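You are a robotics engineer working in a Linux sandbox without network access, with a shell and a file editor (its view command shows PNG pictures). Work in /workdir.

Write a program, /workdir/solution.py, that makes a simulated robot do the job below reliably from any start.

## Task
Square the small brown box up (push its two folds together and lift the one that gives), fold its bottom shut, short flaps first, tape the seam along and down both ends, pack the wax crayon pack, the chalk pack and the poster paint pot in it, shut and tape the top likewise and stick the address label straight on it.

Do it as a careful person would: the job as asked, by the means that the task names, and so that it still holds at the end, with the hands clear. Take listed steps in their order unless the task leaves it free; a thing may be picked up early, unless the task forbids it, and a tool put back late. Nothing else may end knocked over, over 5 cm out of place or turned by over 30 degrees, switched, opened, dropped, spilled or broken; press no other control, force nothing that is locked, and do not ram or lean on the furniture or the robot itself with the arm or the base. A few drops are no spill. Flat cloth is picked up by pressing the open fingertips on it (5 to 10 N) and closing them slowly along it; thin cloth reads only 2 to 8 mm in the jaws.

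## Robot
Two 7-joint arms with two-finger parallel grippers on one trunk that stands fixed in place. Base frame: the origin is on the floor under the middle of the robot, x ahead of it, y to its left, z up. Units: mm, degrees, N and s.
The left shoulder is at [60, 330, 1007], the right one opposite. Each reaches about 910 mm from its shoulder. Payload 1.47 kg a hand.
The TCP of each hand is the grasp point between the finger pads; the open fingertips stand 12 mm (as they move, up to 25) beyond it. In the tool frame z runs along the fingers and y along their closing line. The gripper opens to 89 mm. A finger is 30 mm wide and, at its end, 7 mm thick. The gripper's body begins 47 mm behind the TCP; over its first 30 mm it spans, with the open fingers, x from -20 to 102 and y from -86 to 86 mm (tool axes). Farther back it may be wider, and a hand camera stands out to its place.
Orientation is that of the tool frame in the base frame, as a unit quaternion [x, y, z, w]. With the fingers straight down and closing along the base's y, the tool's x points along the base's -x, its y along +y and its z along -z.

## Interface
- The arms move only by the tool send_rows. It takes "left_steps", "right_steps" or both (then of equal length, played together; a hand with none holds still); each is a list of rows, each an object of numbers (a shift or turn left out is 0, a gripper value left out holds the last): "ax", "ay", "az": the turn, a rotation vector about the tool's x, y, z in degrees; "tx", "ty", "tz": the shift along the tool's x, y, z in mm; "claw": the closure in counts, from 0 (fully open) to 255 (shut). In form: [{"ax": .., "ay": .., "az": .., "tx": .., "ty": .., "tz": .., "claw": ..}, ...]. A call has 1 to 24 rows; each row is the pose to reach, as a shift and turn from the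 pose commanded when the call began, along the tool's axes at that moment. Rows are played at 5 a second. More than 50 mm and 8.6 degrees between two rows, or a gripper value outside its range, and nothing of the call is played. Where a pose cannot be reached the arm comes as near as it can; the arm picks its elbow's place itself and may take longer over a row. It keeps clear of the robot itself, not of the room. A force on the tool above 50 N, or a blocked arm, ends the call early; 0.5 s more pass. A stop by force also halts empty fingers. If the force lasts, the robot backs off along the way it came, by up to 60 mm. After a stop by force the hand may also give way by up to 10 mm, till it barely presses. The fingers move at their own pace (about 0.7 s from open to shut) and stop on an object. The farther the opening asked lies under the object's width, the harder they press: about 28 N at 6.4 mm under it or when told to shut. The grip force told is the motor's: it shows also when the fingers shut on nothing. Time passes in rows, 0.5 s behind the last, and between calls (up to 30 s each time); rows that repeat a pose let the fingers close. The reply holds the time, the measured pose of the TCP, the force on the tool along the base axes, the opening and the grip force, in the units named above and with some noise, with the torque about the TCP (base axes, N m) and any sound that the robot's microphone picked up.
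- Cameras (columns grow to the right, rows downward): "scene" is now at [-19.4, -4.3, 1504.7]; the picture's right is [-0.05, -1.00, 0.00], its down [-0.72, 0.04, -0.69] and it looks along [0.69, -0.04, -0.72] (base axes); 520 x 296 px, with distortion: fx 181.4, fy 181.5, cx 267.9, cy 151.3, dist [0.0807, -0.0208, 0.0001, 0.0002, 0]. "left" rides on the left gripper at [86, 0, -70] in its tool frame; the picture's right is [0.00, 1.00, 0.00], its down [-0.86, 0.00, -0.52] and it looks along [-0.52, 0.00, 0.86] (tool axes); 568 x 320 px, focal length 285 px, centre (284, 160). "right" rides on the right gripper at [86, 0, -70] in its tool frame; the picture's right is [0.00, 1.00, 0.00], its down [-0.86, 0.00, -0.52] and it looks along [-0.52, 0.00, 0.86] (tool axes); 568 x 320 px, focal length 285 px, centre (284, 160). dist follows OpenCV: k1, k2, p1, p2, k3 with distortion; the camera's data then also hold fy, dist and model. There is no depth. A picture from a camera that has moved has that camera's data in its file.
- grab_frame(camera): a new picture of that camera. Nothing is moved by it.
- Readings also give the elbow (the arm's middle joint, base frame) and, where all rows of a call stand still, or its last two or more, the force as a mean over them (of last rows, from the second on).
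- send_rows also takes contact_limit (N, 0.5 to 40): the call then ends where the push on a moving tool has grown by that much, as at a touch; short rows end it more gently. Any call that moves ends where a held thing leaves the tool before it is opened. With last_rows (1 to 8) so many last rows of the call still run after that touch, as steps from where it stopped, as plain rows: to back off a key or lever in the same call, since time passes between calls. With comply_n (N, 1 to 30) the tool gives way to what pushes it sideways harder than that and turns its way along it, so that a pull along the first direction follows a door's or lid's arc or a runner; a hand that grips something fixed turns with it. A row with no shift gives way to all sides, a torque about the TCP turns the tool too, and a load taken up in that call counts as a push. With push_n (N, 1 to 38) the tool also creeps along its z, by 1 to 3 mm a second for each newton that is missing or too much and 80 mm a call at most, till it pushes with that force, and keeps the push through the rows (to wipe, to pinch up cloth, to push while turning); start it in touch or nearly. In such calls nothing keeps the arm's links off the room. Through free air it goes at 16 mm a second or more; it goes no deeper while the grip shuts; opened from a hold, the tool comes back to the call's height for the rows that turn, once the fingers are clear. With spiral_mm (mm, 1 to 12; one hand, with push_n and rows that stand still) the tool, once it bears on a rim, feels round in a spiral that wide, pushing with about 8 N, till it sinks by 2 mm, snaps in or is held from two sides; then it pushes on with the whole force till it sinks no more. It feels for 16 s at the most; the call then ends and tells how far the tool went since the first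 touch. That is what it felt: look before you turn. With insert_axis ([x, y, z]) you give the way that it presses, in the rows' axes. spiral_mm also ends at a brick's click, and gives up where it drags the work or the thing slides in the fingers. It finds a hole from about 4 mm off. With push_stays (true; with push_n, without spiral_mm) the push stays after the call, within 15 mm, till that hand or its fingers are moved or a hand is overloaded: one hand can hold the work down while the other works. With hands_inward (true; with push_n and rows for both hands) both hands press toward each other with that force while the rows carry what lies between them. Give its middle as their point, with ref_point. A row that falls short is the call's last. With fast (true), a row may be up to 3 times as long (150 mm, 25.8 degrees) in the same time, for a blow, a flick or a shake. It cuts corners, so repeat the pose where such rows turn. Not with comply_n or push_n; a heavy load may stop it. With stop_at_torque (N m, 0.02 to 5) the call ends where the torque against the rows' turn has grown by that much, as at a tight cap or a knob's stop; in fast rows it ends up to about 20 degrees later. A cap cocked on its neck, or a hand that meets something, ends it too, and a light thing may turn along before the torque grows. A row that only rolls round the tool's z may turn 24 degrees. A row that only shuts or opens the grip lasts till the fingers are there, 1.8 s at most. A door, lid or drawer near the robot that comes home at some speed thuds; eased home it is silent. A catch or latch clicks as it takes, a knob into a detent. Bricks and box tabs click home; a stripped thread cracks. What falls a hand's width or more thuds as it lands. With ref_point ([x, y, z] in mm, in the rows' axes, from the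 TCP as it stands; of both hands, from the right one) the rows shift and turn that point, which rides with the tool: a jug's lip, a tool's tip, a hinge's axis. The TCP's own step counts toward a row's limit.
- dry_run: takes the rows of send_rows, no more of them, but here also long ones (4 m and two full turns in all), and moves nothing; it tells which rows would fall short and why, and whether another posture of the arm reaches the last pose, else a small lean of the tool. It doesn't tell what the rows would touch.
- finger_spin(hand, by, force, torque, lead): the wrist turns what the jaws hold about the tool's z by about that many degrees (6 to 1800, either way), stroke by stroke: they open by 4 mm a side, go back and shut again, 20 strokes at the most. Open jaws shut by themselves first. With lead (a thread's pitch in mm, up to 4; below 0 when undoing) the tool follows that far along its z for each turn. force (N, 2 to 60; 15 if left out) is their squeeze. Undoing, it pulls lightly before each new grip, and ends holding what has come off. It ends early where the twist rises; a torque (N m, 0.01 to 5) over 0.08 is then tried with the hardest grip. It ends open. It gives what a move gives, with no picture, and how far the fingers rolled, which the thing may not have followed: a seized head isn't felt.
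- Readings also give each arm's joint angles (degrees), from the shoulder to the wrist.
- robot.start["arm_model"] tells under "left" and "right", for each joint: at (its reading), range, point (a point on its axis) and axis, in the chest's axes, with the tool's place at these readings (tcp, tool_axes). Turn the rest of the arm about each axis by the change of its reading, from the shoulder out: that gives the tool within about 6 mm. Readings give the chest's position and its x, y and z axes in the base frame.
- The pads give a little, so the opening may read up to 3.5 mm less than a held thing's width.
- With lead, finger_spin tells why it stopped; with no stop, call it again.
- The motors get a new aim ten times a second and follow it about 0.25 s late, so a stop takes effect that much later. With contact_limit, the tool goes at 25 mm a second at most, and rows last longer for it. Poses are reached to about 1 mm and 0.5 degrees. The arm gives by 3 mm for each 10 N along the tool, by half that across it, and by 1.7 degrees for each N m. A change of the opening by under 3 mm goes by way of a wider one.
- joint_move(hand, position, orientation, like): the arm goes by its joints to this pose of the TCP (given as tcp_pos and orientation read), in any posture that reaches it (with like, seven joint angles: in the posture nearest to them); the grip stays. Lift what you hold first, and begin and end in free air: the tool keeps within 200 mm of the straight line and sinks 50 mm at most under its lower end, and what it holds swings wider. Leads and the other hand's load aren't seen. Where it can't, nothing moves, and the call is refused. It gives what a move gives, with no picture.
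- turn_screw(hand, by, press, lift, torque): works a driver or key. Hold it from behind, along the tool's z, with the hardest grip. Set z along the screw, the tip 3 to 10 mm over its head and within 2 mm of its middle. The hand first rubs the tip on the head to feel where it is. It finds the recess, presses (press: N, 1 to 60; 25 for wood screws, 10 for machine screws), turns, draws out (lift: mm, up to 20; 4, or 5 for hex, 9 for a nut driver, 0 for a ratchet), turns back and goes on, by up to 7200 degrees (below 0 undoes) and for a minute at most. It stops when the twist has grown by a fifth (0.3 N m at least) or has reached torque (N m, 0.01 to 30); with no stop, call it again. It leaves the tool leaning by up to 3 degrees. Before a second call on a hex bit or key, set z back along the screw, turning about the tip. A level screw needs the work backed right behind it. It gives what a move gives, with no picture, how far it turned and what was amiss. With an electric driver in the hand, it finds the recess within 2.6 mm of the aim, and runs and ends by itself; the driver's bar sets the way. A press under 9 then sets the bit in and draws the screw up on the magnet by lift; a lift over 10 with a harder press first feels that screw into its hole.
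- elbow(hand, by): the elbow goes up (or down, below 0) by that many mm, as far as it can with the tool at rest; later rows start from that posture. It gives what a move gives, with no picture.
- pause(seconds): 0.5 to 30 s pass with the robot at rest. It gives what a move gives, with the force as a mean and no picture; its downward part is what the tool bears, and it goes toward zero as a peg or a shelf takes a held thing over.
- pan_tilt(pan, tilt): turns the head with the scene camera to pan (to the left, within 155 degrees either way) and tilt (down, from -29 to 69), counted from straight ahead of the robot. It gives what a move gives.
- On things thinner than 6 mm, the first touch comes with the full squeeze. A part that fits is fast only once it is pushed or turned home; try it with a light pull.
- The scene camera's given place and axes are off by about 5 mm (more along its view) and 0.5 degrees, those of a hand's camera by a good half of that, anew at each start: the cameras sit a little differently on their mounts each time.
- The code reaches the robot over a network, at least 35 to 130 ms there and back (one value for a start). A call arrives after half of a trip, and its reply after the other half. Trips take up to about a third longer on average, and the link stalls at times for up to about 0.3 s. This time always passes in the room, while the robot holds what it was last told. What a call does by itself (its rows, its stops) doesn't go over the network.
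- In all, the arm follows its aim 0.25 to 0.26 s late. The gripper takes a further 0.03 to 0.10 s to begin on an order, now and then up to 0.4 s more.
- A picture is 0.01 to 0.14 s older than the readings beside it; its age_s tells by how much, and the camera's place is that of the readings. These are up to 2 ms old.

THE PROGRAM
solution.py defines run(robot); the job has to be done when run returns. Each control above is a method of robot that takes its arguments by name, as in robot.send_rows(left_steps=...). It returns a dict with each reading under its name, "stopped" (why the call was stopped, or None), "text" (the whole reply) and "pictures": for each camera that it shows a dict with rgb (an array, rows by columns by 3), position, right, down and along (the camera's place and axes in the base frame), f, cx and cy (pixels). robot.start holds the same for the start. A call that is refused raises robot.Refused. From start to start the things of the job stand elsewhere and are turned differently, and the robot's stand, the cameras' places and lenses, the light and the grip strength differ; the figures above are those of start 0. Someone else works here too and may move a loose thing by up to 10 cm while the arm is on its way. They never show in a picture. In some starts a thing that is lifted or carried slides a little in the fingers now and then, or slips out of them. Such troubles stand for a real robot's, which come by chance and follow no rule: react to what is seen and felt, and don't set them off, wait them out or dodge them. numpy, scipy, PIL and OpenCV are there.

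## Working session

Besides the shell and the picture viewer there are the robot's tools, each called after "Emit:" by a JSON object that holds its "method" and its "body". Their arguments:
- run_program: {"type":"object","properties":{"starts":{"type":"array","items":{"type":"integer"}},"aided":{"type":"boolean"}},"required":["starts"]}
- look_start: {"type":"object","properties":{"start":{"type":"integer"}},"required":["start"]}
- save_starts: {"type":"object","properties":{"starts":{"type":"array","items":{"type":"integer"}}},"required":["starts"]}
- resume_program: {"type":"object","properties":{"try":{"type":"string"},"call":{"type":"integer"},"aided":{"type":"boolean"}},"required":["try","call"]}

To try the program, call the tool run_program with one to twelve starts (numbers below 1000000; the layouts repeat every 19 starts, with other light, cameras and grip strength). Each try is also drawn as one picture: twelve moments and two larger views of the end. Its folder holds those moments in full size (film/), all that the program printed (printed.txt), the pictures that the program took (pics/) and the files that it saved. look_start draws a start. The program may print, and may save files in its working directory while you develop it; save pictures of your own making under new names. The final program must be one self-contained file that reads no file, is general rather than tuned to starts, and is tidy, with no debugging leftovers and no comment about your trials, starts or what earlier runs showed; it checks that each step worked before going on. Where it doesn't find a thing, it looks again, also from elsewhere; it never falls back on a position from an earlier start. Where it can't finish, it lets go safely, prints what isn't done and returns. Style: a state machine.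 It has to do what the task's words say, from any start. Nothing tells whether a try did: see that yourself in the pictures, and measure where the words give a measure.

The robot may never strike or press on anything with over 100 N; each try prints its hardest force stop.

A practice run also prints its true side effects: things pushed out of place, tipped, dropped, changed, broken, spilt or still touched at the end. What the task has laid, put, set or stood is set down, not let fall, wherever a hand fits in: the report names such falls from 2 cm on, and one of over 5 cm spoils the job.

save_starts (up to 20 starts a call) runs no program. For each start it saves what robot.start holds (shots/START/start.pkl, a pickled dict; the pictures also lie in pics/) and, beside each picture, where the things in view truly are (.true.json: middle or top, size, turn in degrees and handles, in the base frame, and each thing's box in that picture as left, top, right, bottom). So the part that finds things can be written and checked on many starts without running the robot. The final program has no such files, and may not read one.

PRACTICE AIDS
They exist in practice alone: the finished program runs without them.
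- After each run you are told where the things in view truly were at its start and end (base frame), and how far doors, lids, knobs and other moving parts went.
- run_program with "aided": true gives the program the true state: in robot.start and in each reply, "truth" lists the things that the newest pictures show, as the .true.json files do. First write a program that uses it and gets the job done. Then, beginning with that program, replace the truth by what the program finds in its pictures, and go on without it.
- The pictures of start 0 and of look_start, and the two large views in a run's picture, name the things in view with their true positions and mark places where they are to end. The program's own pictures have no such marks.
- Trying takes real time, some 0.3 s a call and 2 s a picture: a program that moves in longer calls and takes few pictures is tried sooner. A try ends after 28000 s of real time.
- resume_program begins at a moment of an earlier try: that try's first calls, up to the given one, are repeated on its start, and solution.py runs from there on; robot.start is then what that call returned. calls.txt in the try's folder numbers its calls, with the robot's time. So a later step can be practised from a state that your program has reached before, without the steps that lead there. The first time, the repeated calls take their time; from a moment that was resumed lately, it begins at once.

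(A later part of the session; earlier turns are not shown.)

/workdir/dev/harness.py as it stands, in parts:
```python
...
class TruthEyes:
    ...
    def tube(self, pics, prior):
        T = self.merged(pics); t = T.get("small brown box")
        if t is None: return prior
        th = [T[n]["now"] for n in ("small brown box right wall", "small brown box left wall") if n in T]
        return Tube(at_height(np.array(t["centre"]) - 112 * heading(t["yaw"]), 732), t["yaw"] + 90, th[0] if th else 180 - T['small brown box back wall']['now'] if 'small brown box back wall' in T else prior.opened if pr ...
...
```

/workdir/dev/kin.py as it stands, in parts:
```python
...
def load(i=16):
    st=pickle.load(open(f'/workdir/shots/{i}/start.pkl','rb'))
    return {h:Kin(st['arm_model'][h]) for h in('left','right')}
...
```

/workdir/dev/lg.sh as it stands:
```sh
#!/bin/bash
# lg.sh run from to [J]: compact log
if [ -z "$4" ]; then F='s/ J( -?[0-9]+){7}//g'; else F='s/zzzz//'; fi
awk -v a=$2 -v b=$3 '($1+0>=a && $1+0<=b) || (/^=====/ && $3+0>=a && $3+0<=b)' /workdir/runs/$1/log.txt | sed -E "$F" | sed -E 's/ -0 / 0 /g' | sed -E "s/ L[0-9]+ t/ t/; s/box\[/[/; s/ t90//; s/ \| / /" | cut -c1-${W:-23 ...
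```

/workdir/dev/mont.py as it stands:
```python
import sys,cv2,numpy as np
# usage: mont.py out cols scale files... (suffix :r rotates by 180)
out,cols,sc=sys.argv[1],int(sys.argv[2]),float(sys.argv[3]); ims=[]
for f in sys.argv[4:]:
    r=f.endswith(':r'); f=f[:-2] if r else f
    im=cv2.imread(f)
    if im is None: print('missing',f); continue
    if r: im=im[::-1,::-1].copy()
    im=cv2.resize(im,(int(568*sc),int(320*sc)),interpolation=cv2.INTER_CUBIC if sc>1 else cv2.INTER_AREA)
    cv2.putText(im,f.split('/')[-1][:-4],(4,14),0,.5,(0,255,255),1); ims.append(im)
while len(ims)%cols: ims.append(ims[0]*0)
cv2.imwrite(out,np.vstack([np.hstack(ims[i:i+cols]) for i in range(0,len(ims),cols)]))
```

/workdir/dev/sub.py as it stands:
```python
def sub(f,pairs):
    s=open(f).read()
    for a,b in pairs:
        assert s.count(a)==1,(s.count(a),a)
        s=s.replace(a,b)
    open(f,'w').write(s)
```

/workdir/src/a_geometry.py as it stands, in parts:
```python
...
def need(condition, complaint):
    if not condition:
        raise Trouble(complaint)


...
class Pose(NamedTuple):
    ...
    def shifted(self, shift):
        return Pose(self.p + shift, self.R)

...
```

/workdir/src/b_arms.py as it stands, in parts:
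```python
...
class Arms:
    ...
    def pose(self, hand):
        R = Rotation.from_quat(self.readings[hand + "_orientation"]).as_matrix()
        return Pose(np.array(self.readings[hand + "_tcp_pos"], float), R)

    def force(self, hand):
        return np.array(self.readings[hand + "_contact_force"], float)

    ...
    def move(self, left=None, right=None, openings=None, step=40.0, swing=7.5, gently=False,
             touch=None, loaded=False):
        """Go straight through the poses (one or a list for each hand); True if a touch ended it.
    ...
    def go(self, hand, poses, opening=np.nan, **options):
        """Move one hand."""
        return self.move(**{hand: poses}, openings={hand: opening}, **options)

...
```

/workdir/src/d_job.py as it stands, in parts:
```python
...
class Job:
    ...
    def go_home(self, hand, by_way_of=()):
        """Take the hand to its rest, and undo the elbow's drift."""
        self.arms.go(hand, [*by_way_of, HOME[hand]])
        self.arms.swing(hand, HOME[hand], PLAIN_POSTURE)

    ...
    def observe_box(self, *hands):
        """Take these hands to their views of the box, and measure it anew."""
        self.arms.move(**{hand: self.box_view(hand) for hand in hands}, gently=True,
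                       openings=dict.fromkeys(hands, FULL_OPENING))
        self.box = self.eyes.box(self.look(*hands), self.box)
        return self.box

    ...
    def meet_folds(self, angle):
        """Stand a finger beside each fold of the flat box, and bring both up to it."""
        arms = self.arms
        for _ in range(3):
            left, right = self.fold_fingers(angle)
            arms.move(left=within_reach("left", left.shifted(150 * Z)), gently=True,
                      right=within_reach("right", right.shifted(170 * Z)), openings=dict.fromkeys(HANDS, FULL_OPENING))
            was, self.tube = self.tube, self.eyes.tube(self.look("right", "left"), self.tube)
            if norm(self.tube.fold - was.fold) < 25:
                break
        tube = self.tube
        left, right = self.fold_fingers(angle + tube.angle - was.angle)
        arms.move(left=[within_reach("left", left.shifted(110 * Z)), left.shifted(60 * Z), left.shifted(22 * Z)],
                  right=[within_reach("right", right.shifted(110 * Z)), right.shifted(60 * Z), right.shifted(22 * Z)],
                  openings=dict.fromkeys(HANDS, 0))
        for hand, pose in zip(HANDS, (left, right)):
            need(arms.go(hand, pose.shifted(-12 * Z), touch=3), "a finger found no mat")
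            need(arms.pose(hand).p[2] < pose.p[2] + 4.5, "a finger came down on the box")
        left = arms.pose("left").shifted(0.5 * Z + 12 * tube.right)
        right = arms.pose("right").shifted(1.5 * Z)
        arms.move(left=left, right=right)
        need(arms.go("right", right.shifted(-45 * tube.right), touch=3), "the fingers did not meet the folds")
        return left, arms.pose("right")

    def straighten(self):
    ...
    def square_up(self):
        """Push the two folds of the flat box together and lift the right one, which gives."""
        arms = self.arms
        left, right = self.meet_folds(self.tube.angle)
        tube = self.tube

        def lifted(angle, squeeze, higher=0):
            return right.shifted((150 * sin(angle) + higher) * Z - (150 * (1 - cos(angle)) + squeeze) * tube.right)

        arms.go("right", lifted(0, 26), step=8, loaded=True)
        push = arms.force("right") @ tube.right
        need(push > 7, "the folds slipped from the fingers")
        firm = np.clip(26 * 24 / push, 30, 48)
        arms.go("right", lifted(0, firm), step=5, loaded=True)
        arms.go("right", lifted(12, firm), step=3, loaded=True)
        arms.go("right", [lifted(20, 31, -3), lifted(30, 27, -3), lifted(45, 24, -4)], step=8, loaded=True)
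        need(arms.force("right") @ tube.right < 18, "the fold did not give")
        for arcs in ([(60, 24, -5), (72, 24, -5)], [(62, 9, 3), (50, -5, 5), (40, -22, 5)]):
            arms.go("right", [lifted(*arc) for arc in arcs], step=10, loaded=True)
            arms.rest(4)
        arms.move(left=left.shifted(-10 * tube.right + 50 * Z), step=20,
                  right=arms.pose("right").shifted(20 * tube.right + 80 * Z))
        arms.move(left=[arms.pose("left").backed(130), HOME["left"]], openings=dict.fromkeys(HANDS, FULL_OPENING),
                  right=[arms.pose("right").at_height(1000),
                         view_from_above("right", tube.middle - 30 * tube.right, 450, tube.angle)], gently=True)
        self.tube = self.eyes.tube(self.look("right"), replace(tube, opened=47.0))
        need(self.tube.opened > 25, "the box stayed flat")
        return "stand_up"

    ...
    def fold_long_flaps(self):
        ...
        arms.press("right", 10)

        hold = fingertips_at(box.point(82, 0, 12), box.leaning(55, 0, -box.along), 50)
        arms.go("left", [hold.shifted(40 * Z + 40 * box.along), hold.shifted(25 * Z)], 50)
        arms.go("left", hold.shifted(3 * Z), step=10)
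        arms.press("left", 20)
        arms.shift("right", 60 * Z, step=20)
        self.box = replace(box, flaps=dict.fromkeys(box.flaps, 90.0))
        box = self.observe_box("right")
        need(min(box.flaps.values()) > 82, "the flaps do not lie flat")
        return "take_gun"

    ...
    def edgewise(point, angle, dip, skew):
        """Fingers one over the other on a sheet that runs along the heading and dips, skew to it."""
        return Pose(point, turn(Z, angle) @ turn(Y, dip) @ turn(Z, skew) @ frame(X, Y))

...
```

Emit:
{"method": "run_program", "body": {"starts": [4,5], "aided": true}}

```text
start 4: the program ran to its end; ended at 79 s after 46 calls; force stops 0; side effects: parcel is still touched; parcel right is still touched; parcel back is still touched; parcel left is still touched; picture: runs/046_start4/film.png
truly, at the start (base frame, mm): wax crayon pack middle [555.0, 53.0, 741.0], turned 115.0 degrees; small brown box inside top [605.0, -299.0, 810.0], turned -59.0 degrees; chalk pack middle [743.0, 209.0, 748.0], turned -41.0 degrees; poster paint pot middle [639.0, -38.0, 758.0], turned -5.0 degrees; address label middle [685.0, 70.0, 805.0], turned -91.0 degrees; small brown box left bottom flap middle [553.0, -289.0, 740.0], turned to 0.0 degrees (shut 90.0, open 0.0); small brown box front bottom flap middle [567.0, -322.0, 734.0], turned to 0.0 degrees (shut 90.0, open 0.0); small brown box back bottom flap middle [645.0, -450.0, 743.0], turned to 0.0 degrees (shut 90.0, open 0.0); small brown box left wall middle [625.0, -246.0, 740.0], turned to 2.0 degrees (shut 90.0, open 0.0); small brown box back wall middle [721.0, -404.0, 743.0], turned to 178.0 degrees (shut 90.0, open 0.0); small brown box left top flap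 middle [698.0, -202.0, 740.0], turned to 0.0 degrees (shut 90.0, open 0.0); small brown box front top flap middle [720.0, -230.0, 734.0], turned to 0.0 degrees (shut 90.0, open 0.0); small brown box back top flap middle [797.0, -358.0, 743.0], turned to 0.0 degrees (shut 90.0, open 0.0); red tape gun middle [706.0, -617.0, 759.0], turned 0.0 degrees
truly, at the end (base frame, mm): small brown box middle [667.0, -230.0, 766.0], turned -86.0 degrees; wax crayon pack middle [555.0, 53.0, 741.0], turned 115.0 degrees; small brown box inside top [621.0, -210.0, 839.0], turned -86.0 degrees; poster paint pot middle [639.0, -38.0, 758.0], turned -5.0 degrees; small brown box left wall middle [664.0, -195.0, 762.0], turned to 2.1 degrees (shut 90.0, open 0.0); small brown box left bottom flap middle [580.0, -200.0, 762.0], turned to 0.0 degrees (shut 90.0, open 0.0); small brown box right wall middle [678.0, -406.0, 824.0], turned to 2.1 degrees (shut 90.0, open 0.0); small brown box right bottom flap middle [593.0, -411.0, 824.0], turned to -0.0 degrees (shut 90.0, open 0.0); small brown box front bottom flap middle [578.0, -236.0, 766.0], turned to 0.0 degrees (shut 90.0, open 0.0); small brown box back wall middle [675.0, -370.0, 820.0], turned to 177.9 degrees (shut 90.0, open 0.0); small brown box left top flap middle [749.0, -189.0, 762.0], turned to 0.0 degrees (shut 90.0, open 0.0); small brown box back bottom flap middle [587.0, -376.0, 820.0], turned to 0.0 degrees (shut 90.0, open 0.0); small brown box right top flap middle [763.0, -400.0, 824.0], turned to -0.0 degrees (shut 90.0, open 0.0); small brown box back top flap middle [764.0, -364.0, 820.0], turned to 0.0 degrees (shut 90.0, open 0.0); red tape gun middle [706.0, -617.0, 759.0], turned 0.0 degrees; box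 leaflet middle [1037.0, -250.0, 863.0], turned -97.0 degrees
truly, parts that move: small brown box left bottom flap turns from 90 (shut) to 0 (open) degrees: 0 at the start, 0 to 0 on the way, 0 at the end; small brown box front bottom flap turns from 90 (shut) to 0 (open) degrees: 0 at the start, 0 to 0 on the way, 0 at the end; small brown box back bottom flap turns from 90 (shut) to 0 (open) degrees: 0 at the start, 0 to 0 on the way, 0 at the end; small brown box left wall turns from 90 (shut) to 0 (open) degrees: 2 at the start, 2 to 2.1 on the way, 2.1 at the end; small brown box back wall turns from 90 (shut) to 0 (open) degrees: 178 at the start, 177.9 to 178 on the way, 177.9 at the end; small brown box left top flap turns from 90 (shut) to 0 (open) degrees: 0 at the start, 0 to 0 on the way, 0 at the end; small brown box front top flap turns from 90 (shut) to 0 (open) degrees: 0 at the start, 0 to 0.1 on the way, 0 at the end; small brown box back top flap turns from 90 (shut) to 0 (open) degrees: 0 at the start, 0 to 0 on the way, 0 at the end
@44 square_up: the fold did not give
Not done: square_up
END square_up 46

start 5: the program ran to its end; ended at 930 s after 417 calls; force stops 0; side effects: none; picture: runs/046_start5/film.png
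truly, at the start (base frame, mm): wax crayon pack middle [602.0, 27.0, 741.0], turned 25.0 degrees; small brown box inside top [676.0, -171.0, 810.0], turned -122.0 degrees; chalk pack middle [625.0, 203.0, 748.0], turned -165.0 degrees; poster paint pot middle [777.0, 191.0, 758.0], turned -68.0 degrees; address label middle [797.0, 54.0, 805.0], turned -80.0 degrees; small brown box back bottom flap middle [559.0, -275.0, 743.0], turned to 0.0 degrees (shut 90.0, open 0.0); small brown box front bottom flap middle [638.0, -148.0, 734.0], turned to 0.0 degrees (shut 90.0, open 0.0); small brown box left bottom flap middle [660.0, -120.0, 740.0], turned to 0.0 degrees (shut 90.0, open 0.0); small yellow t-shirt middle [731.0, 560.0, 737.0]; small brown box back wall middle [635.0, -322.0, 743.0], turned to 178.0 degrees (shut 90.0, open 0.0)
truly, at the end (base frame, mm): small brown box middle [664.0, -151.0, 784.0], turned -30.0 degrees; address label middle [646.0, -185.0, 837.0], turned -121.0 degrees; small brown box left top flap middle [558.0, -180.0, 831.0], turned to 89.9 degrees (shut 90.0, open 0.0); small brown box left wall middle [526.0, -159.0, 784.0], turned to 91.9 degrees (shut 90.0, open 0.0); small brown box front top flap middle [645.0, -184.0, 835.0], turned to 90.3 degrees (shut 90.0, open 0.0); small brown box back top flap middle [601.0, -248.0, 835.0], turned to 90.0 degrees (shut 90.0, open 0.0); small brown box back wall middle [582.0, -281.0, 784.0], turned to 88.1 degrees (shut 90.0, open 0.0); small brown box right wall middle [719.0, -272.0, 784.0], turned to 91.9 degrees (shut 90.0, open 0.0); label feeder middle [796.0, 53.0, 767.0], turned -81.0 degrees; red tape gun middle [738.0, -551.0, 759.0], turned 21.0 degrees
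truly, parts that move: small brown box back bottom flap turns from 90 (shut) to 0 (open) degrees: 0 at the start, -1.9 to 90.3 on the way, 90 at the end; small brown box front bottom flap turns from 90 (shut) to 0 (open) degrees: 0 at the start, 0 to 90.3 on the way, 90 at the end; small brown box left bottom flap turns from 90 (shut) to 0 (open) degrees: 0 at the start, 0 to 98.9 on the way, 89.7 at the end; small brown box back wall turns from 90 (shut) to 0 (open) degrees: 178 at the start, 46.9 to 178 on the way, 88.1 at the end; small brown box back top flap turns from 90 (shut) to 0 (open) degrees: 0 at the start, -25.1 to 90.3 on the way, 90 at the end; small brown box left wall turns from 90 (shut) to 0 (open) degrees: 2 at the start, 2 to 133.1 on the way, 91.9 at the end; small brown box front top flap turns from 90 (shut) to 0 (open) degrees: 0 at the start, -27.5 to 90.3 on the way, 90.3 at the end; small brown box left top flap turns from 90 (shut) to 0 (open) degrees: 0 at the start, 0 to 98.8 on the way, 89.9 at the end
@257 fetch: the fingers missed the poster paint pot
END None 417
```

View /workdir/runs/046_start5/film.png

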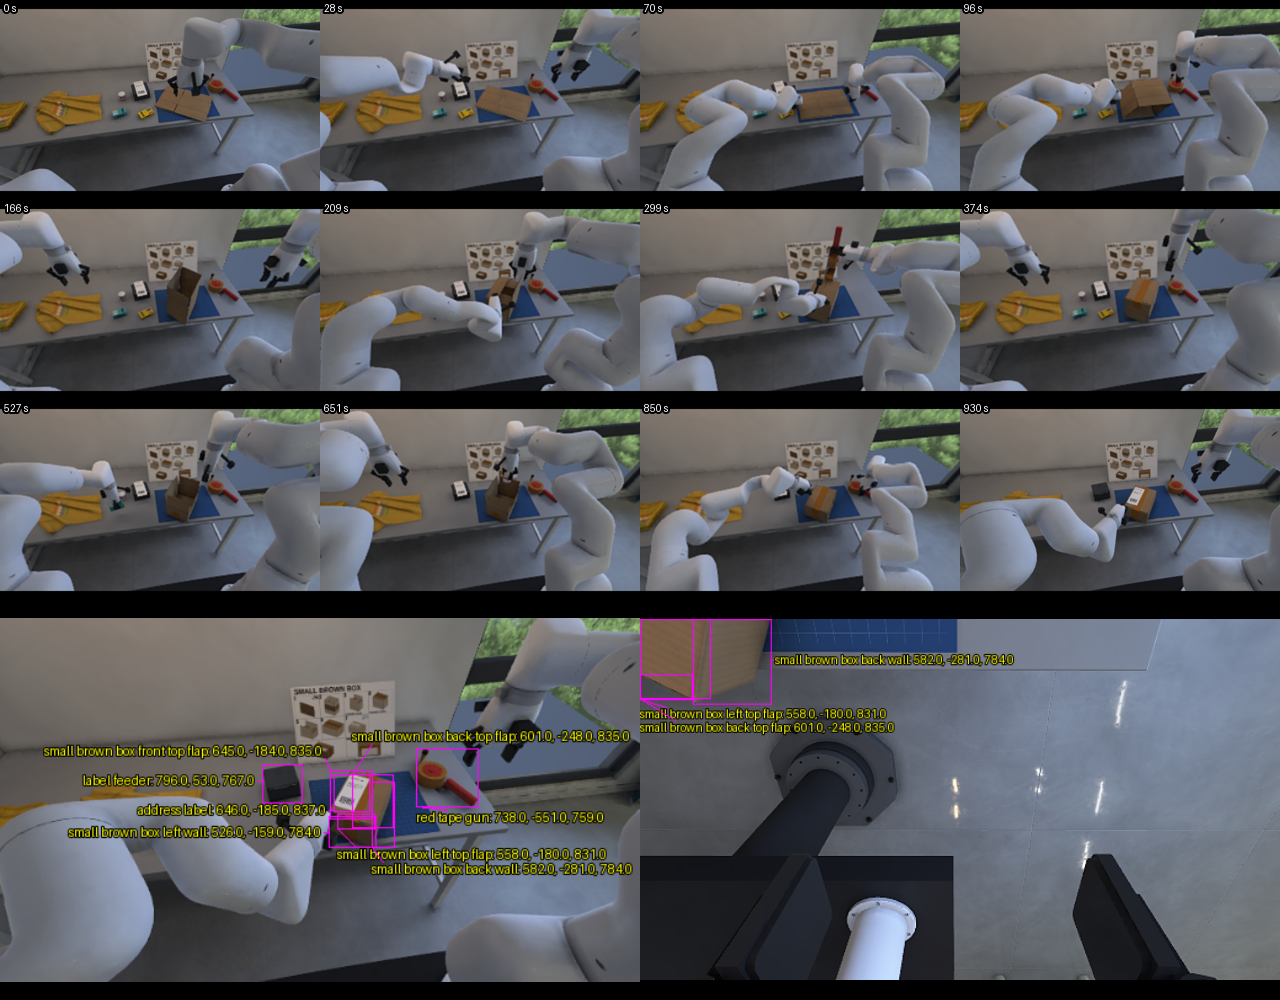

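```bash
cd /workdir && W=150 dev/lg.sh 046_start4 19 45; echo; W=150 dev/lg.sh 046_start5 38 50; W=150 dev/lg.sh 045_start0 28 36
```

```text
19 t40 |l 590 330 1060 F 0 0 1 w89 [644 -276 734] y-59 t0
===== straighten 19
20 t45 |l 566 -152 912 F 0 0 -1 w89 |r 784 -517 931 F 0 0 1 w89 [644 -276 734] y-59 t0
21 LOOK v021_straighten_r [644 -276 734] y-59 t0 rw=2
22 LOOK v022_straighten_l [644 -276 734] y-59 t0 rw=2
23 t47 |l 566 -154 786 F 1 0 0 w0 |r 793 -517 786 F 1 0 1 w0 [644 -276 734] y-59 t0 rw=2
24 t49 |l 566 -154 761 F 0 1 2 w0 [644 -276 734] y-59 t0 rw=2 TOUCH
25 t51 |r 791 -518 758 F 0 0 3 w0 [644 -276 734] y-59 t0 rw=2 TOUCH
26 t53 |l 573 -164 761 F 0 1 1 w0 |r 791 -518 758 F 1 -2 2 w0 [644 -276 734] y-59 t0 rw=2
27 t54 |r 789 -515 758 F 0 0 3 w0 [644 -276 734] y-59 t0 rw=2 TOUCH
28 t58 |l 670 -137 761 F 0 3 1 w0 |r 653 -534 758 F 1 -2 0 w0 [662 -258 734] y-84 t0 rw=2
29 t59 |l 670 -126 820 F 0 0 0 w0 |r 654 -547 818 F 1 0 0 w0 [662 -258 734] y-84 t0 rw=2
===== square_up 29
30 t61 |l 651 -134 914 F 0 0 -1 w89 |r 650 -550 931 F 0 0 -1 w89 [662 -258 734] y-84 t0 rw=2
31 LOOK v031_square_up_r [662 -258 734] y-84 t0 rw=2
32 LOOK v032_square_up_l [662 -258 734] y-84 t0 rw=2
33 t62 |l 620 -126 912 F 0 -0 0 w89 |r 661 -542 930 F 0 0 0 w89 [662 -258 734] y-84 t0 rw=2
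34 LOOK v034_square_up_r [662 -258 734] y-84 t0 rw=2
35 LOOK v035_square_up_l [662 -258 734] y-84 t0 rw=2
36 t64 |l 621 -126 783 F 1 0 -1 w0 |r 661 -545 782 F 0 -0 -1 w0 [662 -258 734] y-84 t0 rw=2
37 t66 |l 621 -126 761 F 0 0 -0 w0 [662 -258 734] y-84 t0 rw=2 TOUCH
38 t68 |r 662 -545 756 F 0 -0 0 w0 [662 -258 734] y-84 t0 rw=2 TOUCH
39 t69 |l 622 -137 762 F 0 0 1 w0 |r 662 -544 758 F 0 0 0 w0 [662 -258 734] y-84 t0 rw=2
40 t70 |r 660 -531 759 F 0 0 2 w0 [663 -254 734] y-84 t0 rw=2 TOUCH
41 t72 |r 655 -517 759 F 1 -14 0 w0 |(l F -2 11 4) [664 -243 734] y-86 t0 rw=2
42 t73 |r 651 -508 760 F 1 -24 1 w0 |(l F -3 21 6) [666 -235 734] y-87 t0 rw=2
43 t76 |r 652 -504 793 F 2 -24 2 w0 |(l F -2 23 7) [667 -233 744] y-87 t5 rw=2
44 t79 |r 652 -489 869 F 2 -27 8 w0 |(l F -1 21 6) [667 -230 766] y-86 t17 rw=2
45 LOOK v045_square_up_l [667 -230 766] y-86 t17 rw=2

38 t72 |r 649 -431 759 F 0 -14 1 w0 |(l F 0 13 2) [666 -160 734] y-92 t0 rw=2
39 t74 |r 648 -421 760 F -1 -23 0 w0 |(l F 2 22 3) [668 -150 734] y-92 t0 rw=2
40 t77 |r 649 -416 792 F -2 -22 4 w0 |(l F 0 23 3) [669 -149 734] y-92 t0 rw=15
41 t80 |r 652 -386 867 F -1 -10 6 w0 |(l F 0 11 2) [667 -162 734] y-91 t0 rw=48
42 t82 |r 651 -320 897 F 0 -4 0 w0 |(l F -1 3 1) [662 -223 734] y-91 t0 rw=101
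43 t87 |(l F 0 3 1) |(r F 0 -3 1) [662 -223 734] y-91 t0 rw=101
44 |r 650 -433 860 F -1 0 0 w0 [663 -191 734] y-91 t0 rw=49
45 t95 [663 -191 734] y-91 t0 rw=49
46 t96 |l 658 -44 810 F -1 -1 0 w0 |r 649 -453 940 F 0 0 -1 w0 [663 -191 734] y-91 t0 rw=49
47 t102 |l 591 323 1056 F 1 -1 0 w89 |r 625 -222 1075 F 0 0 1 w89 [663 -191 734] y-91 t0 rw=49
48 t103 |l 591 331 1059 F 0 0 1 w89 |r 625 -217 1078 F 0 -1 0 w89 [663 -191 734] y-91 t0 rw=49
49 LOOK v049_square_up_r [663 -191 734] y-91 t0
===== stand_up 49
50 t105 |r 479 -471 1071 F 1 0 -0 w89 [663 -191 734] y-91 t0
28 t55 |r 648 -446 760 F 0 -12 1 w0 |(l F 1 11 3) [697 -178 734] y-95 t0 rw=2
29 t57 |r 647 -434 760 F -3 -23 0 w0 |(l F 3 21 4) [699 -166 734] y-96 t0 rw=2
30 t60 |r 648 -429 794 F -2 -21 3 w0 |(l F 2 22 5) [700 -166 734] y-96 t0 rw=15
31 t63 |r 652 -400 866 F 0 -8 6 w0 |(l F 2 11 2) [697 -178 734] y-95 t0 rw=48
32 t65 |r 656 -336 898 F 0 -4 0 w0 |(l F -1 4 2) [688 -237 735] y-95 t1 rw=99
33 t69 |(l F -1 3 1) |(r F 0 -4 -0) [688 -237 735] y-95 t1 rw=99
34 t73 |r 649 -448 861 F 0 1 0 w0 [692 -204 734] y-95 t0 rw=47
35 t77 [692 -204 734] y-95 t0 rw=47
36 t79 |l 696 -59 810 F 0 -1 -1 w0 |r 649 -467 941 F 0 -0 0 w0 [692 -204 734] y-95 t0 rw=47
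```

```bash
cd /workdir && W=120 dev/lg.sh 046_start5 244 268 | sed 's/\[.*//' ; ls runs/046_start5/v*.png | sed 's/.*\///' | tr '\n' ' '; dev/py - <<'EOF'
import pickle,glob
for f in sorted(glob.glob('/workdir/runs/046_start5/v2[4-6]*.pkl')):
    t=pickle.load(open(f,'rb'))['truth'].get('poster paint pot'); print(f[-18:],t and (t['centre'],t.get('tilt')))
EOF
W=130 dev/lg.sh 046_start5 385 417 | sed 's/\[.*\]//'
```

```text
244 t572 |r 614 -221 794 F 0 0 1 w53 
245 t573 |r 615 -220 828 F 0 -0 0 w53 
246 t574 |r 615 -220 828 F -1 0 1 w20 
247 t576 |r 637 -234 986 F 0 -1 0 w20 
248 t582 |r 574 -320 1044 F 0 0 1 w20 
249 t583 |r 570 -326 1047 F 0 1 0 w20 
250 t584 |r 570 -326 1047 F 0 -1 0 w89 
251 LOOK v251_pack_r 
===== fetch 251
252 t586 |l 591 329 1060 F 0 0 1 w89 
253 t589 |l 752 205 891 F 1 1 0 w89 
254 LOOK v254_fetch_l 
255 t591 |l 768 196 828 F 0 0 1 w70 
256 t593 |l 777 192 783 F 0 -0 0 w70 
257 t594 |l 777 192 783 F 0 -0 0 w0 
===== free_hands 257
258 t596 |l 777 192 783 F 1 0 -0 w20 
259 t597 |r 570 -326 1047 F 0 0 0 w20 
===== fetch 259
260 t598 |l 777 192 783 F 0 -0 0 w89 
261 t601 |l 752 206 891 F 1 0 0 w89 
262 LOOK v262_fetch_l 
263 t602 |l 752 206 890 F -1 0 0 w89 
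264 t605 |l 794 227 861 F -1 0 0 w89 
265 LOOK v265_fetch_l 
266 t607 |l 839 215 818 F 0 0 -1 w70 
267 t609 |l 868 207 784 F 0 0 0 w70 
268 t611 |l 868 207 784 F 1 0 1 w48 
v004_survey_r.png v005_survey_l.png v007_survey_r.png v010_survey_r.png v014_survey_l.png v017_survey_l.png v021_straighten_r.png v022_straighten_l.png v031_square_up_r.png v032_square_up_l.png v049_square_up_r.png v071_fold_short_flaps_l.png v072_fold_short_flaps_r.png v081_fold_short_flaps_l.png v099_fold_long_flaps_r.png v103_take_gun_r.png v105_take_gun_r.png v117_take_gun_r.png v119_take_gun_r.png v159_check_tape_l.png v160_check_tape_r.png v187_turn_over_r.png v197_spread_flaps_r.png v203_fetch_r.png v219_pack_r.png v222_fetch_l.png v236_fetch_r.png v251_pack_r.png v254_fetch_l.png v262_fetch_l.png v265_fetch_l.png v279_fetch_r.png v295_pack_r.png v301_fold_short_flaps_l.png v302_fold_short_flaps_r.png v311_fold_short_flaps_l.png v329_fold_long_flaps_r.png v333_take_gun_r.png v335_take_gun_r.png v376_check_tape_l.png v377_check_tape_r.png v381_take_label_l.png v392_stick_label_r.png v394_stick_label_r.png v415_stick_label_r.png t5/v251_pack_r.pkl ([777.0, 191.0, 758.0], 0)
5/v254_fetch_l.pkl ([777.0, 191.0, 758.0], 0)
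5/v262_fetch_l.pkl ([869.0, 207.0, 758.0], 0)
5/v265_fetch_l.pkl ([869.0, 207.0, 758.0], 0)
385 t877 |l 620 170 980 F 0 0 0 w89  y-31 bb=90 bt=90 ft=90 lb=90 lt=90 rt=90 rw=92
386 t880 |l 687 33 823 F 0 0 0 w20  y-31 bt=90 fb=90 ft=90 lb=90 lt=90 rt=90 rw=92
387 t881 |l 708 40 810 F 0 0 0 w20  y-31 bt=90 fb=90 ft=90 lb=90 lt=90 rt=90 rw=92
388 t882 |l 708 38 815 F -1 0 6 w1  y-31 bt=90 fb=90 ft=90 lb=90 lt=90 rt=90 rw=92
389 t884 |l 700 38 854 F 0 1 0 w0  y-31 bt=90 fb=90 ft=90 lb=90 lt=90 rt=90 rw=92
390 t887 |l 657 30 994 F 0 0 0 w0  y-31 bb=90 bt=90 ft=90 lb=90 lt=90 rt=90 rw=92
===== stick_label 390
391 t888 |r 569 -316 1047 F 0 0 0 w89  y-31 bb=90 bt=90 ft=90 lb=90 lt=90 rt=90 rw=92
392 LOOK v392_stick_label_r  y-31 bb=90 bt=90 ft=90 lb=90 lt=90 rt=90 rw=92
393 t891 |l 596 -154 978 F 1 0 0 w0 |r 581 -295 961 F 0 0 0 w89  y-31 bb=90 bt=90 fb=90 ft=90 lb=90 lt=90 rt=90 rw=9
394 LOOK v394_stick_label_r  y-31 bb=90 bt=90 fb=90 ft=90 lb=90 lt=90 rt=90 rw=92
395 t897 |l 572 -140 857 F 1 -1 0 w0  y-30 bb=90 bt=90 fb=90 ft=90 lb=90 lt=90 rt=90 rw=92
396 t898 |r 665 -197 903 F 0 -0 0 w70  y-30 bb=90 bt=90 fb=90 ft=90 lb=90 lt=90 rt=90 rw=92
3970 |r 664 -196 858 F -2 0 0 w70  y-30 t90 bb=90 bt=90 fb=90 ft=90 lb=90 lt=90 rt=90 rw=92
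3981 |r 665 -196 855 F -4 -1 13 w72  y-30 t90 bb=90 bt=90 fb=90 ft=90 lb=90 lt=90 rt=90 rw=92
3993 |l 572 -140 861 F 1 0 1 w10 |(r F -4 -1 12)  y-30 t90 bb=90 bt=90 fb=90 ft=90 lb=90 lt=90 rt=90 rw=92
4006 |l 520 -108 861 F -1 0 0 w10 |(r F -3 -1 12)  y-30 t90 bb=90 bt=90 fb=90 ft=90 lb=90 lt=90 rt=90 rw=92
4017 |l 470 -78 917 F 1 0 0 w10 |(r F -3 0 13)  y-30 t90 bb=90 bt=90 fb=90 ft=90 lb=90 lt=90 rt=90 rw=92
4028 |r 663 -196 863 F 0 0 2 w70  y-30 t90 bb=90 bt=90 fb=90 ft=90 lb=90 lt=90 rt=90 rw=92 STOP stopped in row 2 (ri
4039 |r 664 -196 879 F 0 0 0 w70  y-30 t90 bb=90 bt=90 fb=90 ft=90 lb=90 lt=90 rt=90 rw=92
404 t910 |r 616 -168 900 F 0 1 -1 w70  y-30 bb=90 bt=90 fb=90 ft=90 lb=90 lt=90 rt=90 rw=92
405 t911 |r 618 -168 860 F 0 1 0 w70  y-30 bb=90 bt=90 fb=90 ft=90 lb=90 lt=90 rt=90 rw=92
406 t913 |r 618 -168 855 F -5 -2 12 w72  y-30 bb=90 bt=90 fb=90 ft=90 lb=90 lt=90 rt=90 rw=92
407 t914 |r 618 -168 867 F 1 -1 1 w70  y-30 bb=90 bt=90 fb=90 ft=90 lb=90 lt=90 rt=90 rw=92 STOP stopped in row 2 (r
408 t915 |r 618 -167 879 F 0 0 -1 w70  y-30 bb=90 bt=90 fb=90 ft=90 lb=90 lt=90 rt=90 rw=92
409 t916 |r 679 -206 900 F 0 0 0 w70  y-30 bb=90 bt=90 fb=90 ft=90 lb=90 lt=90 rt=90 rw=92
410 t918 |r 679 -205 860 F 0 0 0 w70  y-30 bb=90 bt=90 fb=90 ft=90 lb=90 lt=90 rt=90 rw=92
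411 t919 |r 680 -206 855 F -5 -1 12 w72  y-30 bb=90 bt=90 fb=90 ft=90 lb=90 lt=90 rt=90 rw=92
412 t920 |r 681 -205 876 F 0 1 2 w70  y-30 bb=90 bt=90 fb=90 ft=90 lb=90 lt=90 rt=90 rw=92 STOP stopped in row 3 (ri
413 t921 |r 679 -206 910 F 0 -0 -1 w70  y-30 bb=90 bt=90 fb=90 ft=90 lb=90 lt=90 rt=90 rw=92
414 t924 |r 569 -318 1047 F 0 1 1 w89  y-30 bb=90 bt=90 fb=90 ft=90 lb=90 lt=90 rt=90 rw=92
415 LOOK v415_stick_label_r  y-30 bb=90 bt=90 fb=90 ft=90 lb=90 lt=90 rt=90 rw=92
416 t928 |r 481 -470 1071 F 0 0 0 w89  y-30 bb=90 bt=90 fb=90 ft=90 lb=90 lt=90 rt=90 rw=92
417 t930 |r 480 -470 1070 F 0 0 0 w89  y-30 bb=90 bt=90 fb=90 ft=90 lb=90 lt=90 rt=90 rw=92
```

```bash
cd /workdir/runs/046_start5 && ../../dev/py ../../dev/mont.py ../../m.png 3 1 v159_check_tape_l.png v160_check_tape_r.png v295_pack_r.png v376_check_tape_l.png v377_check_tape_r.png v381_take_label_l.png v392_stick_label_r.png v394_stick_label_r.png v415_stick_label_r.png
```

```text
python3.13: can't open file '/workdir/../../dev/mont.py': [Errno 2] No such file or directory
```

View /workdir/m.png

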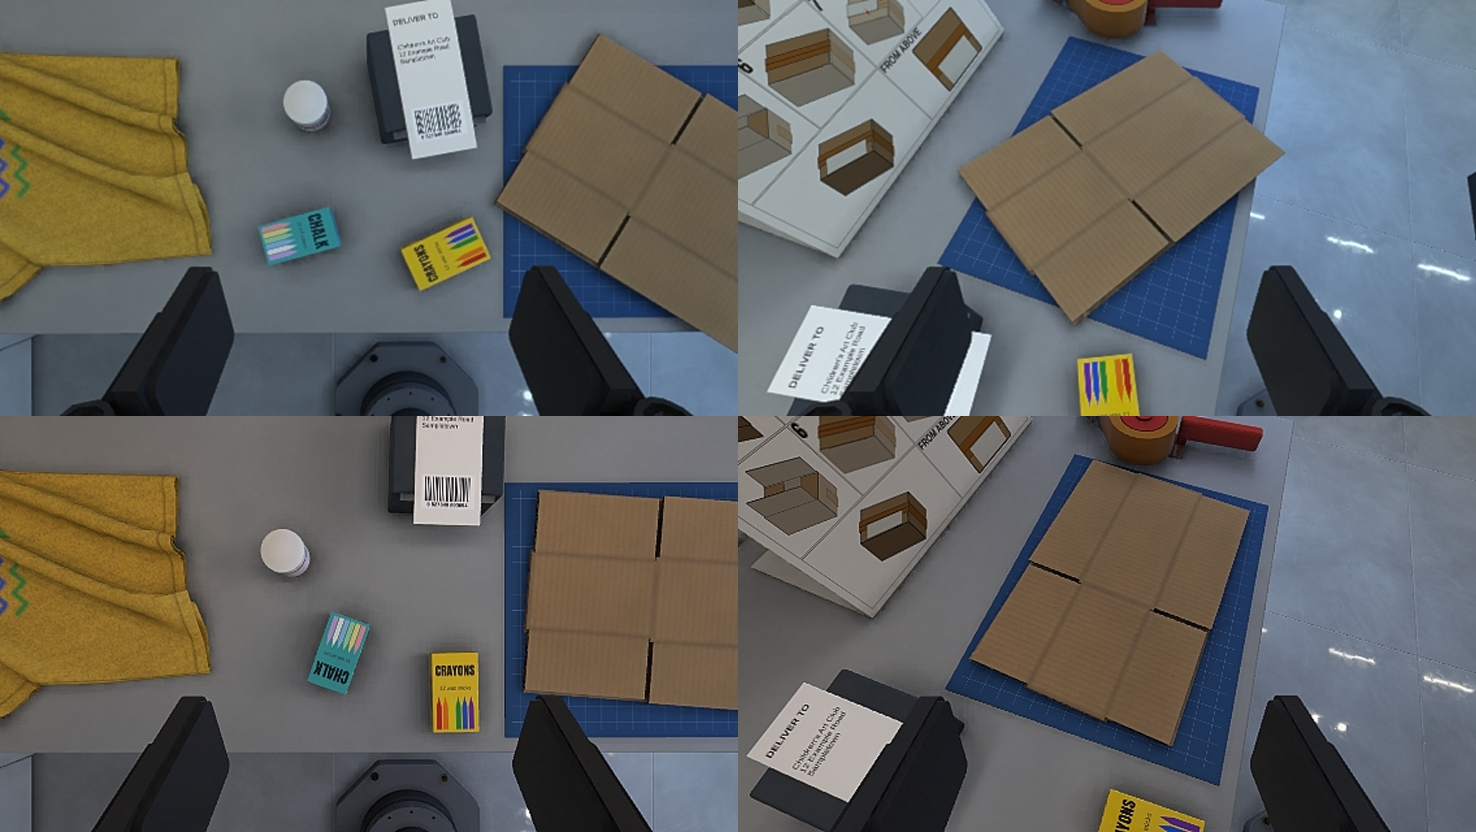

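```bash
cd /workdir && cat > dev/mv.sh <<'EOF'
#!/bin/bash
# mv.sh run cols scale n1 n2 ... : montage of a run's kept pictures by call number
r=$1; c=$2; s=$3; shift 3; fs=()
for n in "$@"; do fs+=($(ls /workdir/runs/$r/[vp]$(printf %03d $n)_*.png | head -1)); done
rm -f /workdir/m.png; /workdir/dev/py /workdir/dev/mont.py /workdir/m.png $c $s "${fs[@]}"
EOF
chmod +x dev/mv.sh; dev/mv.sh 046_start5 3 1 159 160 295 376 377 381 392 394 415
```

```text
(no output)
```

View /workdir/m.png

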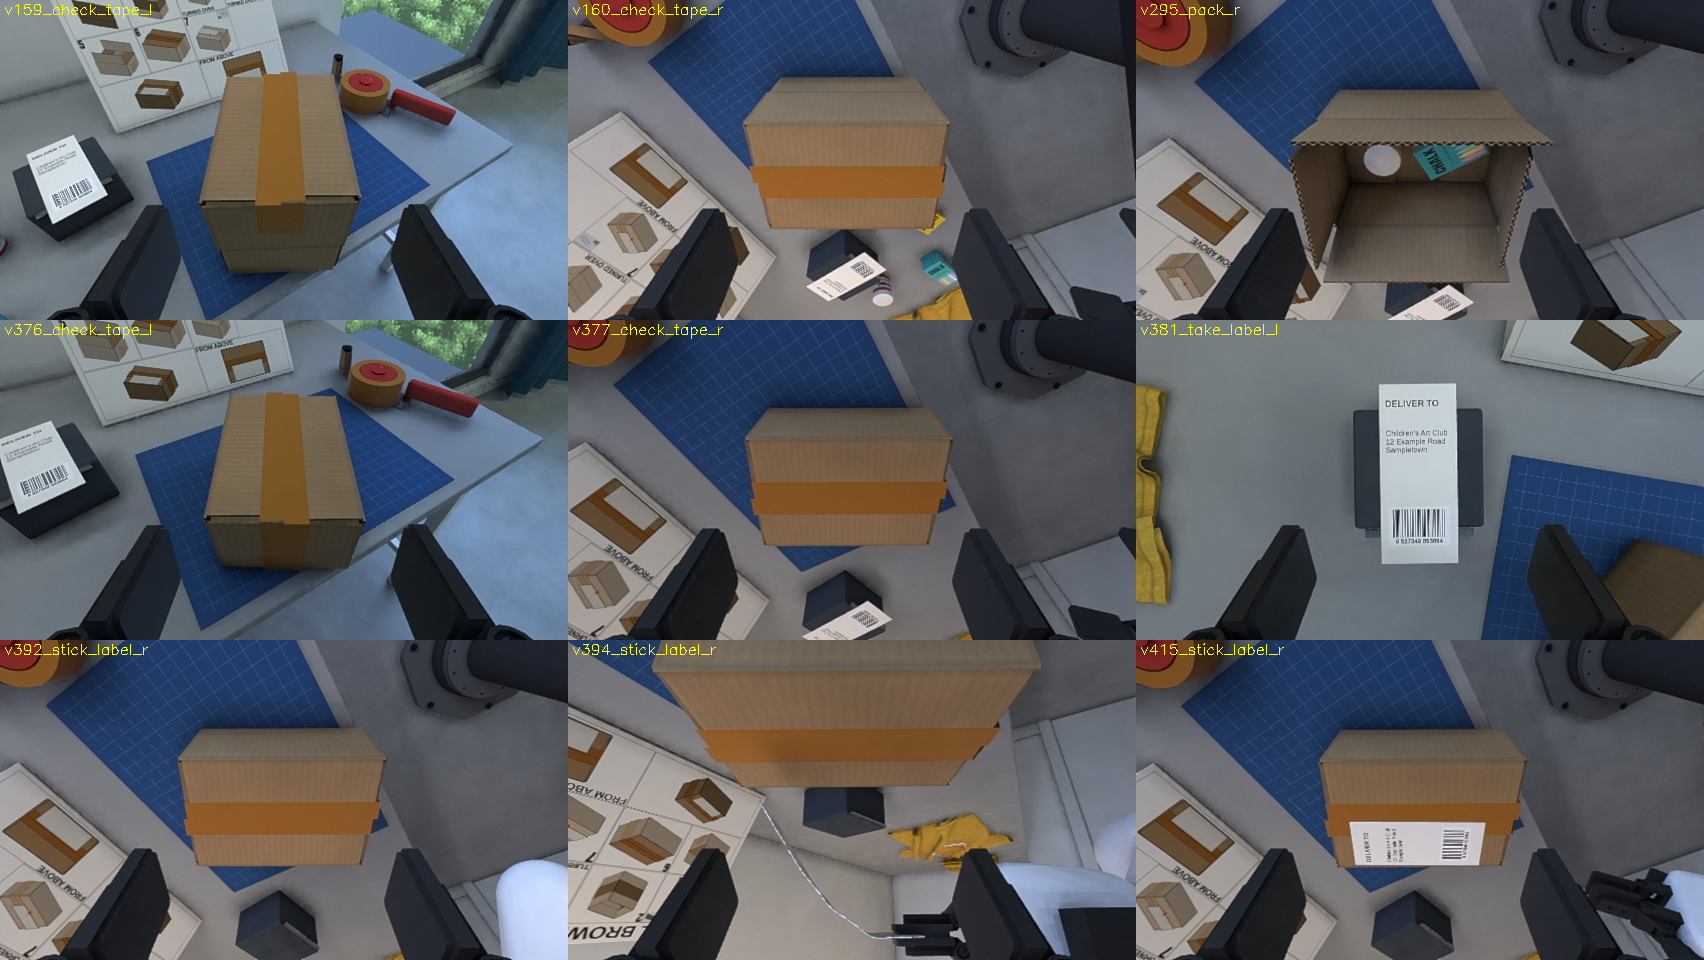

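```bash
cd /workdir && cat > /tmp/p.py <<'EOF'
from sub import sub
f='/workdir/src/d_job.py'
sub(f,[('''        left = arms.pose("left").shifted(0.5 * Z + 12 * tube.right)
        right = arms.pose("right").shifted(1.5 * Z)
        arms.move(left=left, right=right)
        need(arms.go("right", right.shifted(-45 * tube.right), touch=3), "the fingers did not meet the folds")
        return left, arms.pose("right")
''','''        left = arms.pose("left").shifted(0.5 * Z + 12 * tube.right)
        right = arms.pose("right").shifted(1.5 * Z - 13 * tube.right)
        arms.move(left=left, right=right, step=6)
        return left, right
'''),
('''        need(arms.force("right") @ tube.right < 18, "the fold did not give")
''','''        squeeze = 24
        while arms.force("right") @ tube.right > 18:
            need(arms.force("right") @ tube.right < 38, "the fold did not give")
            squeeze += 5
            arms.go("right", lifted(45, squeeze, -4), step=2, loaded=True)
'''),
('''        self.observe_box("right")
        self.go_home("right")
        return None''','''        arms.go("left", ready := self.edgewise(np.array([620.0, 170.0, 980.0]), 0, 0, 0))
        self.observe_box("right")
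        self.go_home("right")
        return None''')])
EOF
dev/py /tmp/p.py; cat > /tmp/q.py <<'EOF'
import cv2,numpy as np,glob,pickle
ims=[]
for i in range(19):
    d=glob.glob(f'/workdir/runs/01[02]_start{i}')[0]
    a=cv2.imread(d+'/l1.png'); b=cv2.imread(d+'/r1.png')
    ims.append(cv2.resize(np.hstack([a,b]),None,fx=.42,fy=.42,interpolation=cv2.INTER_AREA))
ims.append(ims[0]*0)
cv2.imwrite('/workdir/m.png',np.vstack([np.hstack(ims[i:i+4]) for i in range(0,20,4)]))
p=pickle.load(open(d+'/l1.pkl','rb')); print({k:(v if k not in('rgb','truth') else '') for k,v in p.items()})
p=pickle.load(open('/workdir/runs/046_start5/v005_survey_l.pkl','rb')); print(p['cam']); print(p['truth']['small brown box'],p['truth']['label feeder'],p['truth']['poster paint pot'])
EOF
dev/py /tmp/q.py
```

```text
Traceback (most recent call last):
  File "/tmp/q.py", line 4, in <module>
    d=glob.glob(f'/workdir/runs/01[02]_start{i}')[0]
      ~~~~~~~~~~~~~~~~~~~~~~~~~~~~~~~~~~~~~~~~~~~^^^
IndexError: list index out of range
```

View /workdir/m.png

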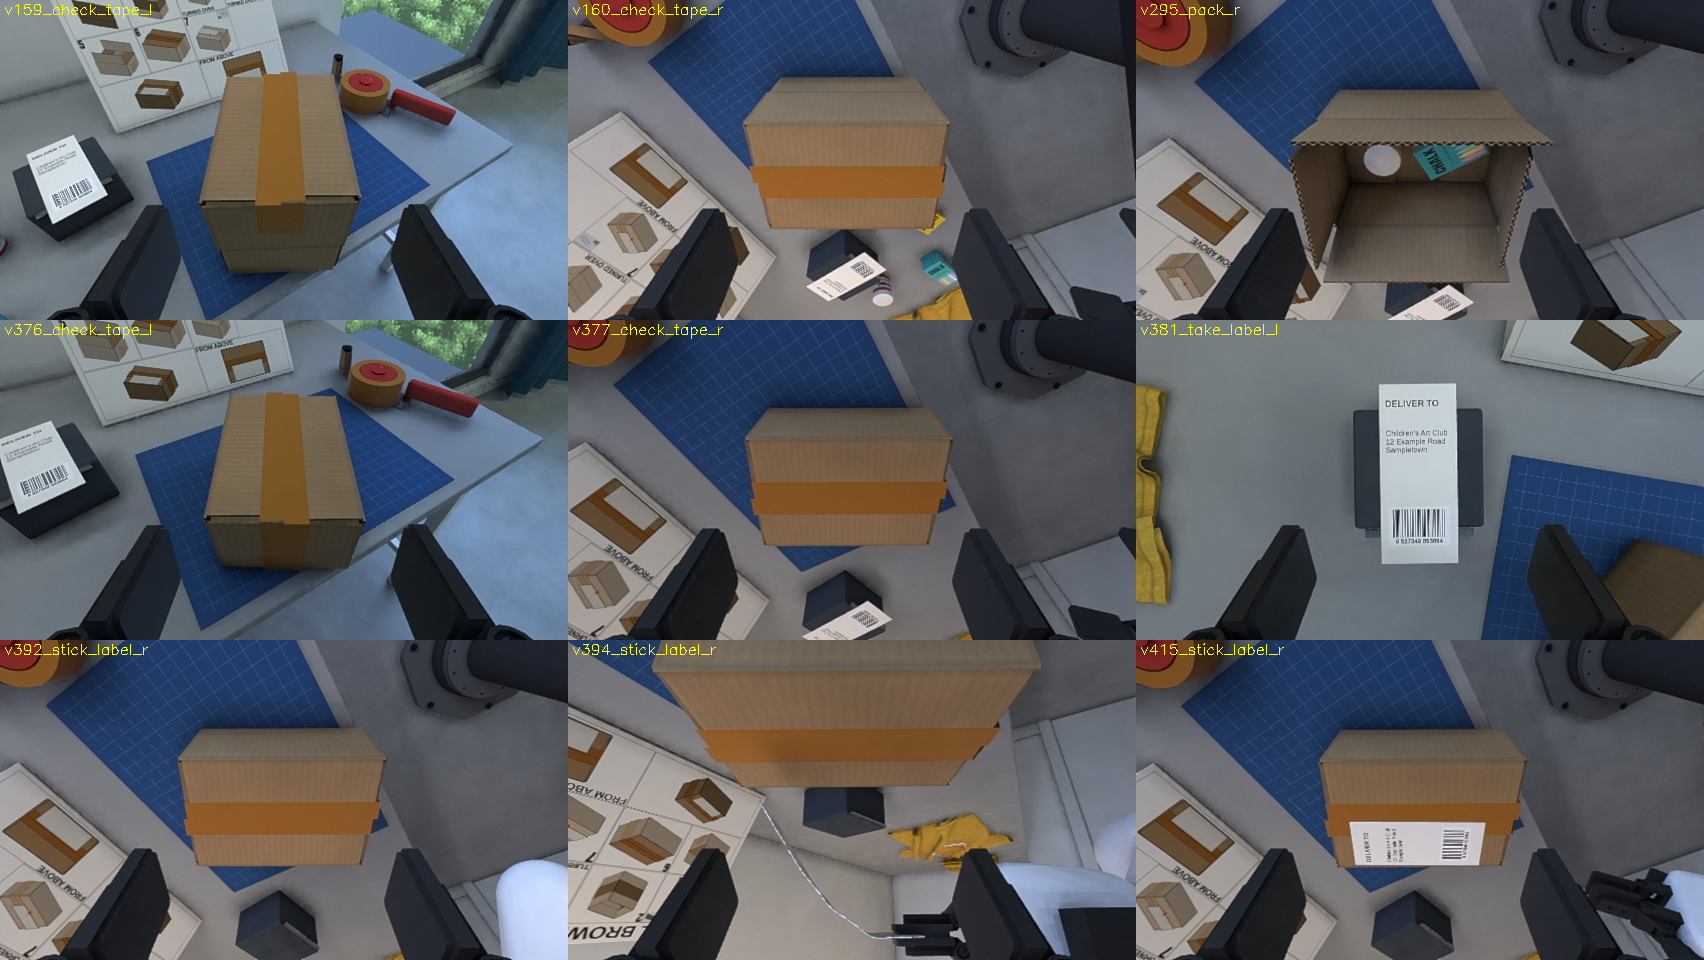

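```bash
cd /workdir && rm m.png; ls -d runs/01[0-2]_* | tr '\n' ' '; cat > /tmp/q.py <<'EOF'
import cv2,numpy as np,glob,pickle
ims=[]
for d in sorted(glob.glob('/workdir/runs/01[0-2]_start*')):
    a=cv2.imread(d+'/l1.png'); b=cv2.imread(d+'/r1.png')
    if a is None: continue
    last=d
    ims.append(cv2.resize(np.hstack([a,b]),None,fx=.38,fy=.38,interpolation=cv2.INTER_AREA))
while len(ims)%4: ims.append(ims[0]*0)
cv2.imwrite('/workdir/m.png',np.vstack([np.hstack(ims[i:i+4]) for i in range(0,len(ims),4)]))
p=pickle.load(open(last+'/l1.pkl','rb')); print(list(p))
p=pickle.load(open('/workdir/runs/046_start5/v005_survey_l.pkl','rb')); print(p['cam']); print(p['truth']['small brown box'],p['truth']['label feeder'],p['truth']['poster paint pot'])
EOF
dev/py /tmp/q.py && echo ok
```

```text
runs/010_start0 runs/010_start1 runs/010_start10 runs/010_start11 runs/010_start2 runs/010_start3 runs/010_start4 runs/010_start5 runs/010_start6 runs/010_start7 runs/010_start8 runs/010_start9 runs/011_start16 runs/012_start12 runs/012_start13 runs/012_start14 runs/012_start15 runs/012_start17 runs/012_start18 ['pic', 'truth', 'r']
{'position': array([ 659.9,  119.6, 1201. ]), 'right': array([-1.0e-04, -1.0e+00,  2.1e-03]), 'down': array([-1.e+00,  1.e-04, -7.e-04]), 'along': array([ 7.0e-04, -2.1e-03, -1.0e+00]), 'f': 284.9, 'cx': 284.0, 'cy': 160.0, 'age_s': 0.037}
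{'name': 'small brown box', 'centre': [714.0, -195.0, 734.0], 'size': [220.0, 101.0, 4.0], 'yaw': -122.0, 'tilt': 0, 'foot_top_z': [732.0, 735.0]} {'name': 'label feeder', 'centre': [798.0, 54.0, 767.0], 'size': [120.0, 118.0, 75.0], 'yaw': -80.0, 'tilt': 0, 'foot_top_z': [730.0, 805.0]} {'name': 'poster paint pot', 'centre': [777.0, 191.0, 758.0], 'size': [48.0, 48.0, 56.0], 'yaw': -68.0, 'tilt': 0, 'foot_top_z': [730.0, 786.0]}
ok[ WARN:0@0.138] global loadsave.cpp:275 findDecoder imread_('/workdir/runs/011_start16/l1.png'): can't open/read file: check file path/integrity
[ WARN:0@0.138] global loadsave.cpp:275 findDecoder imread_('/workdir/runs/011_start16/r1.png'): can't open/read file: check file path/integrity
```

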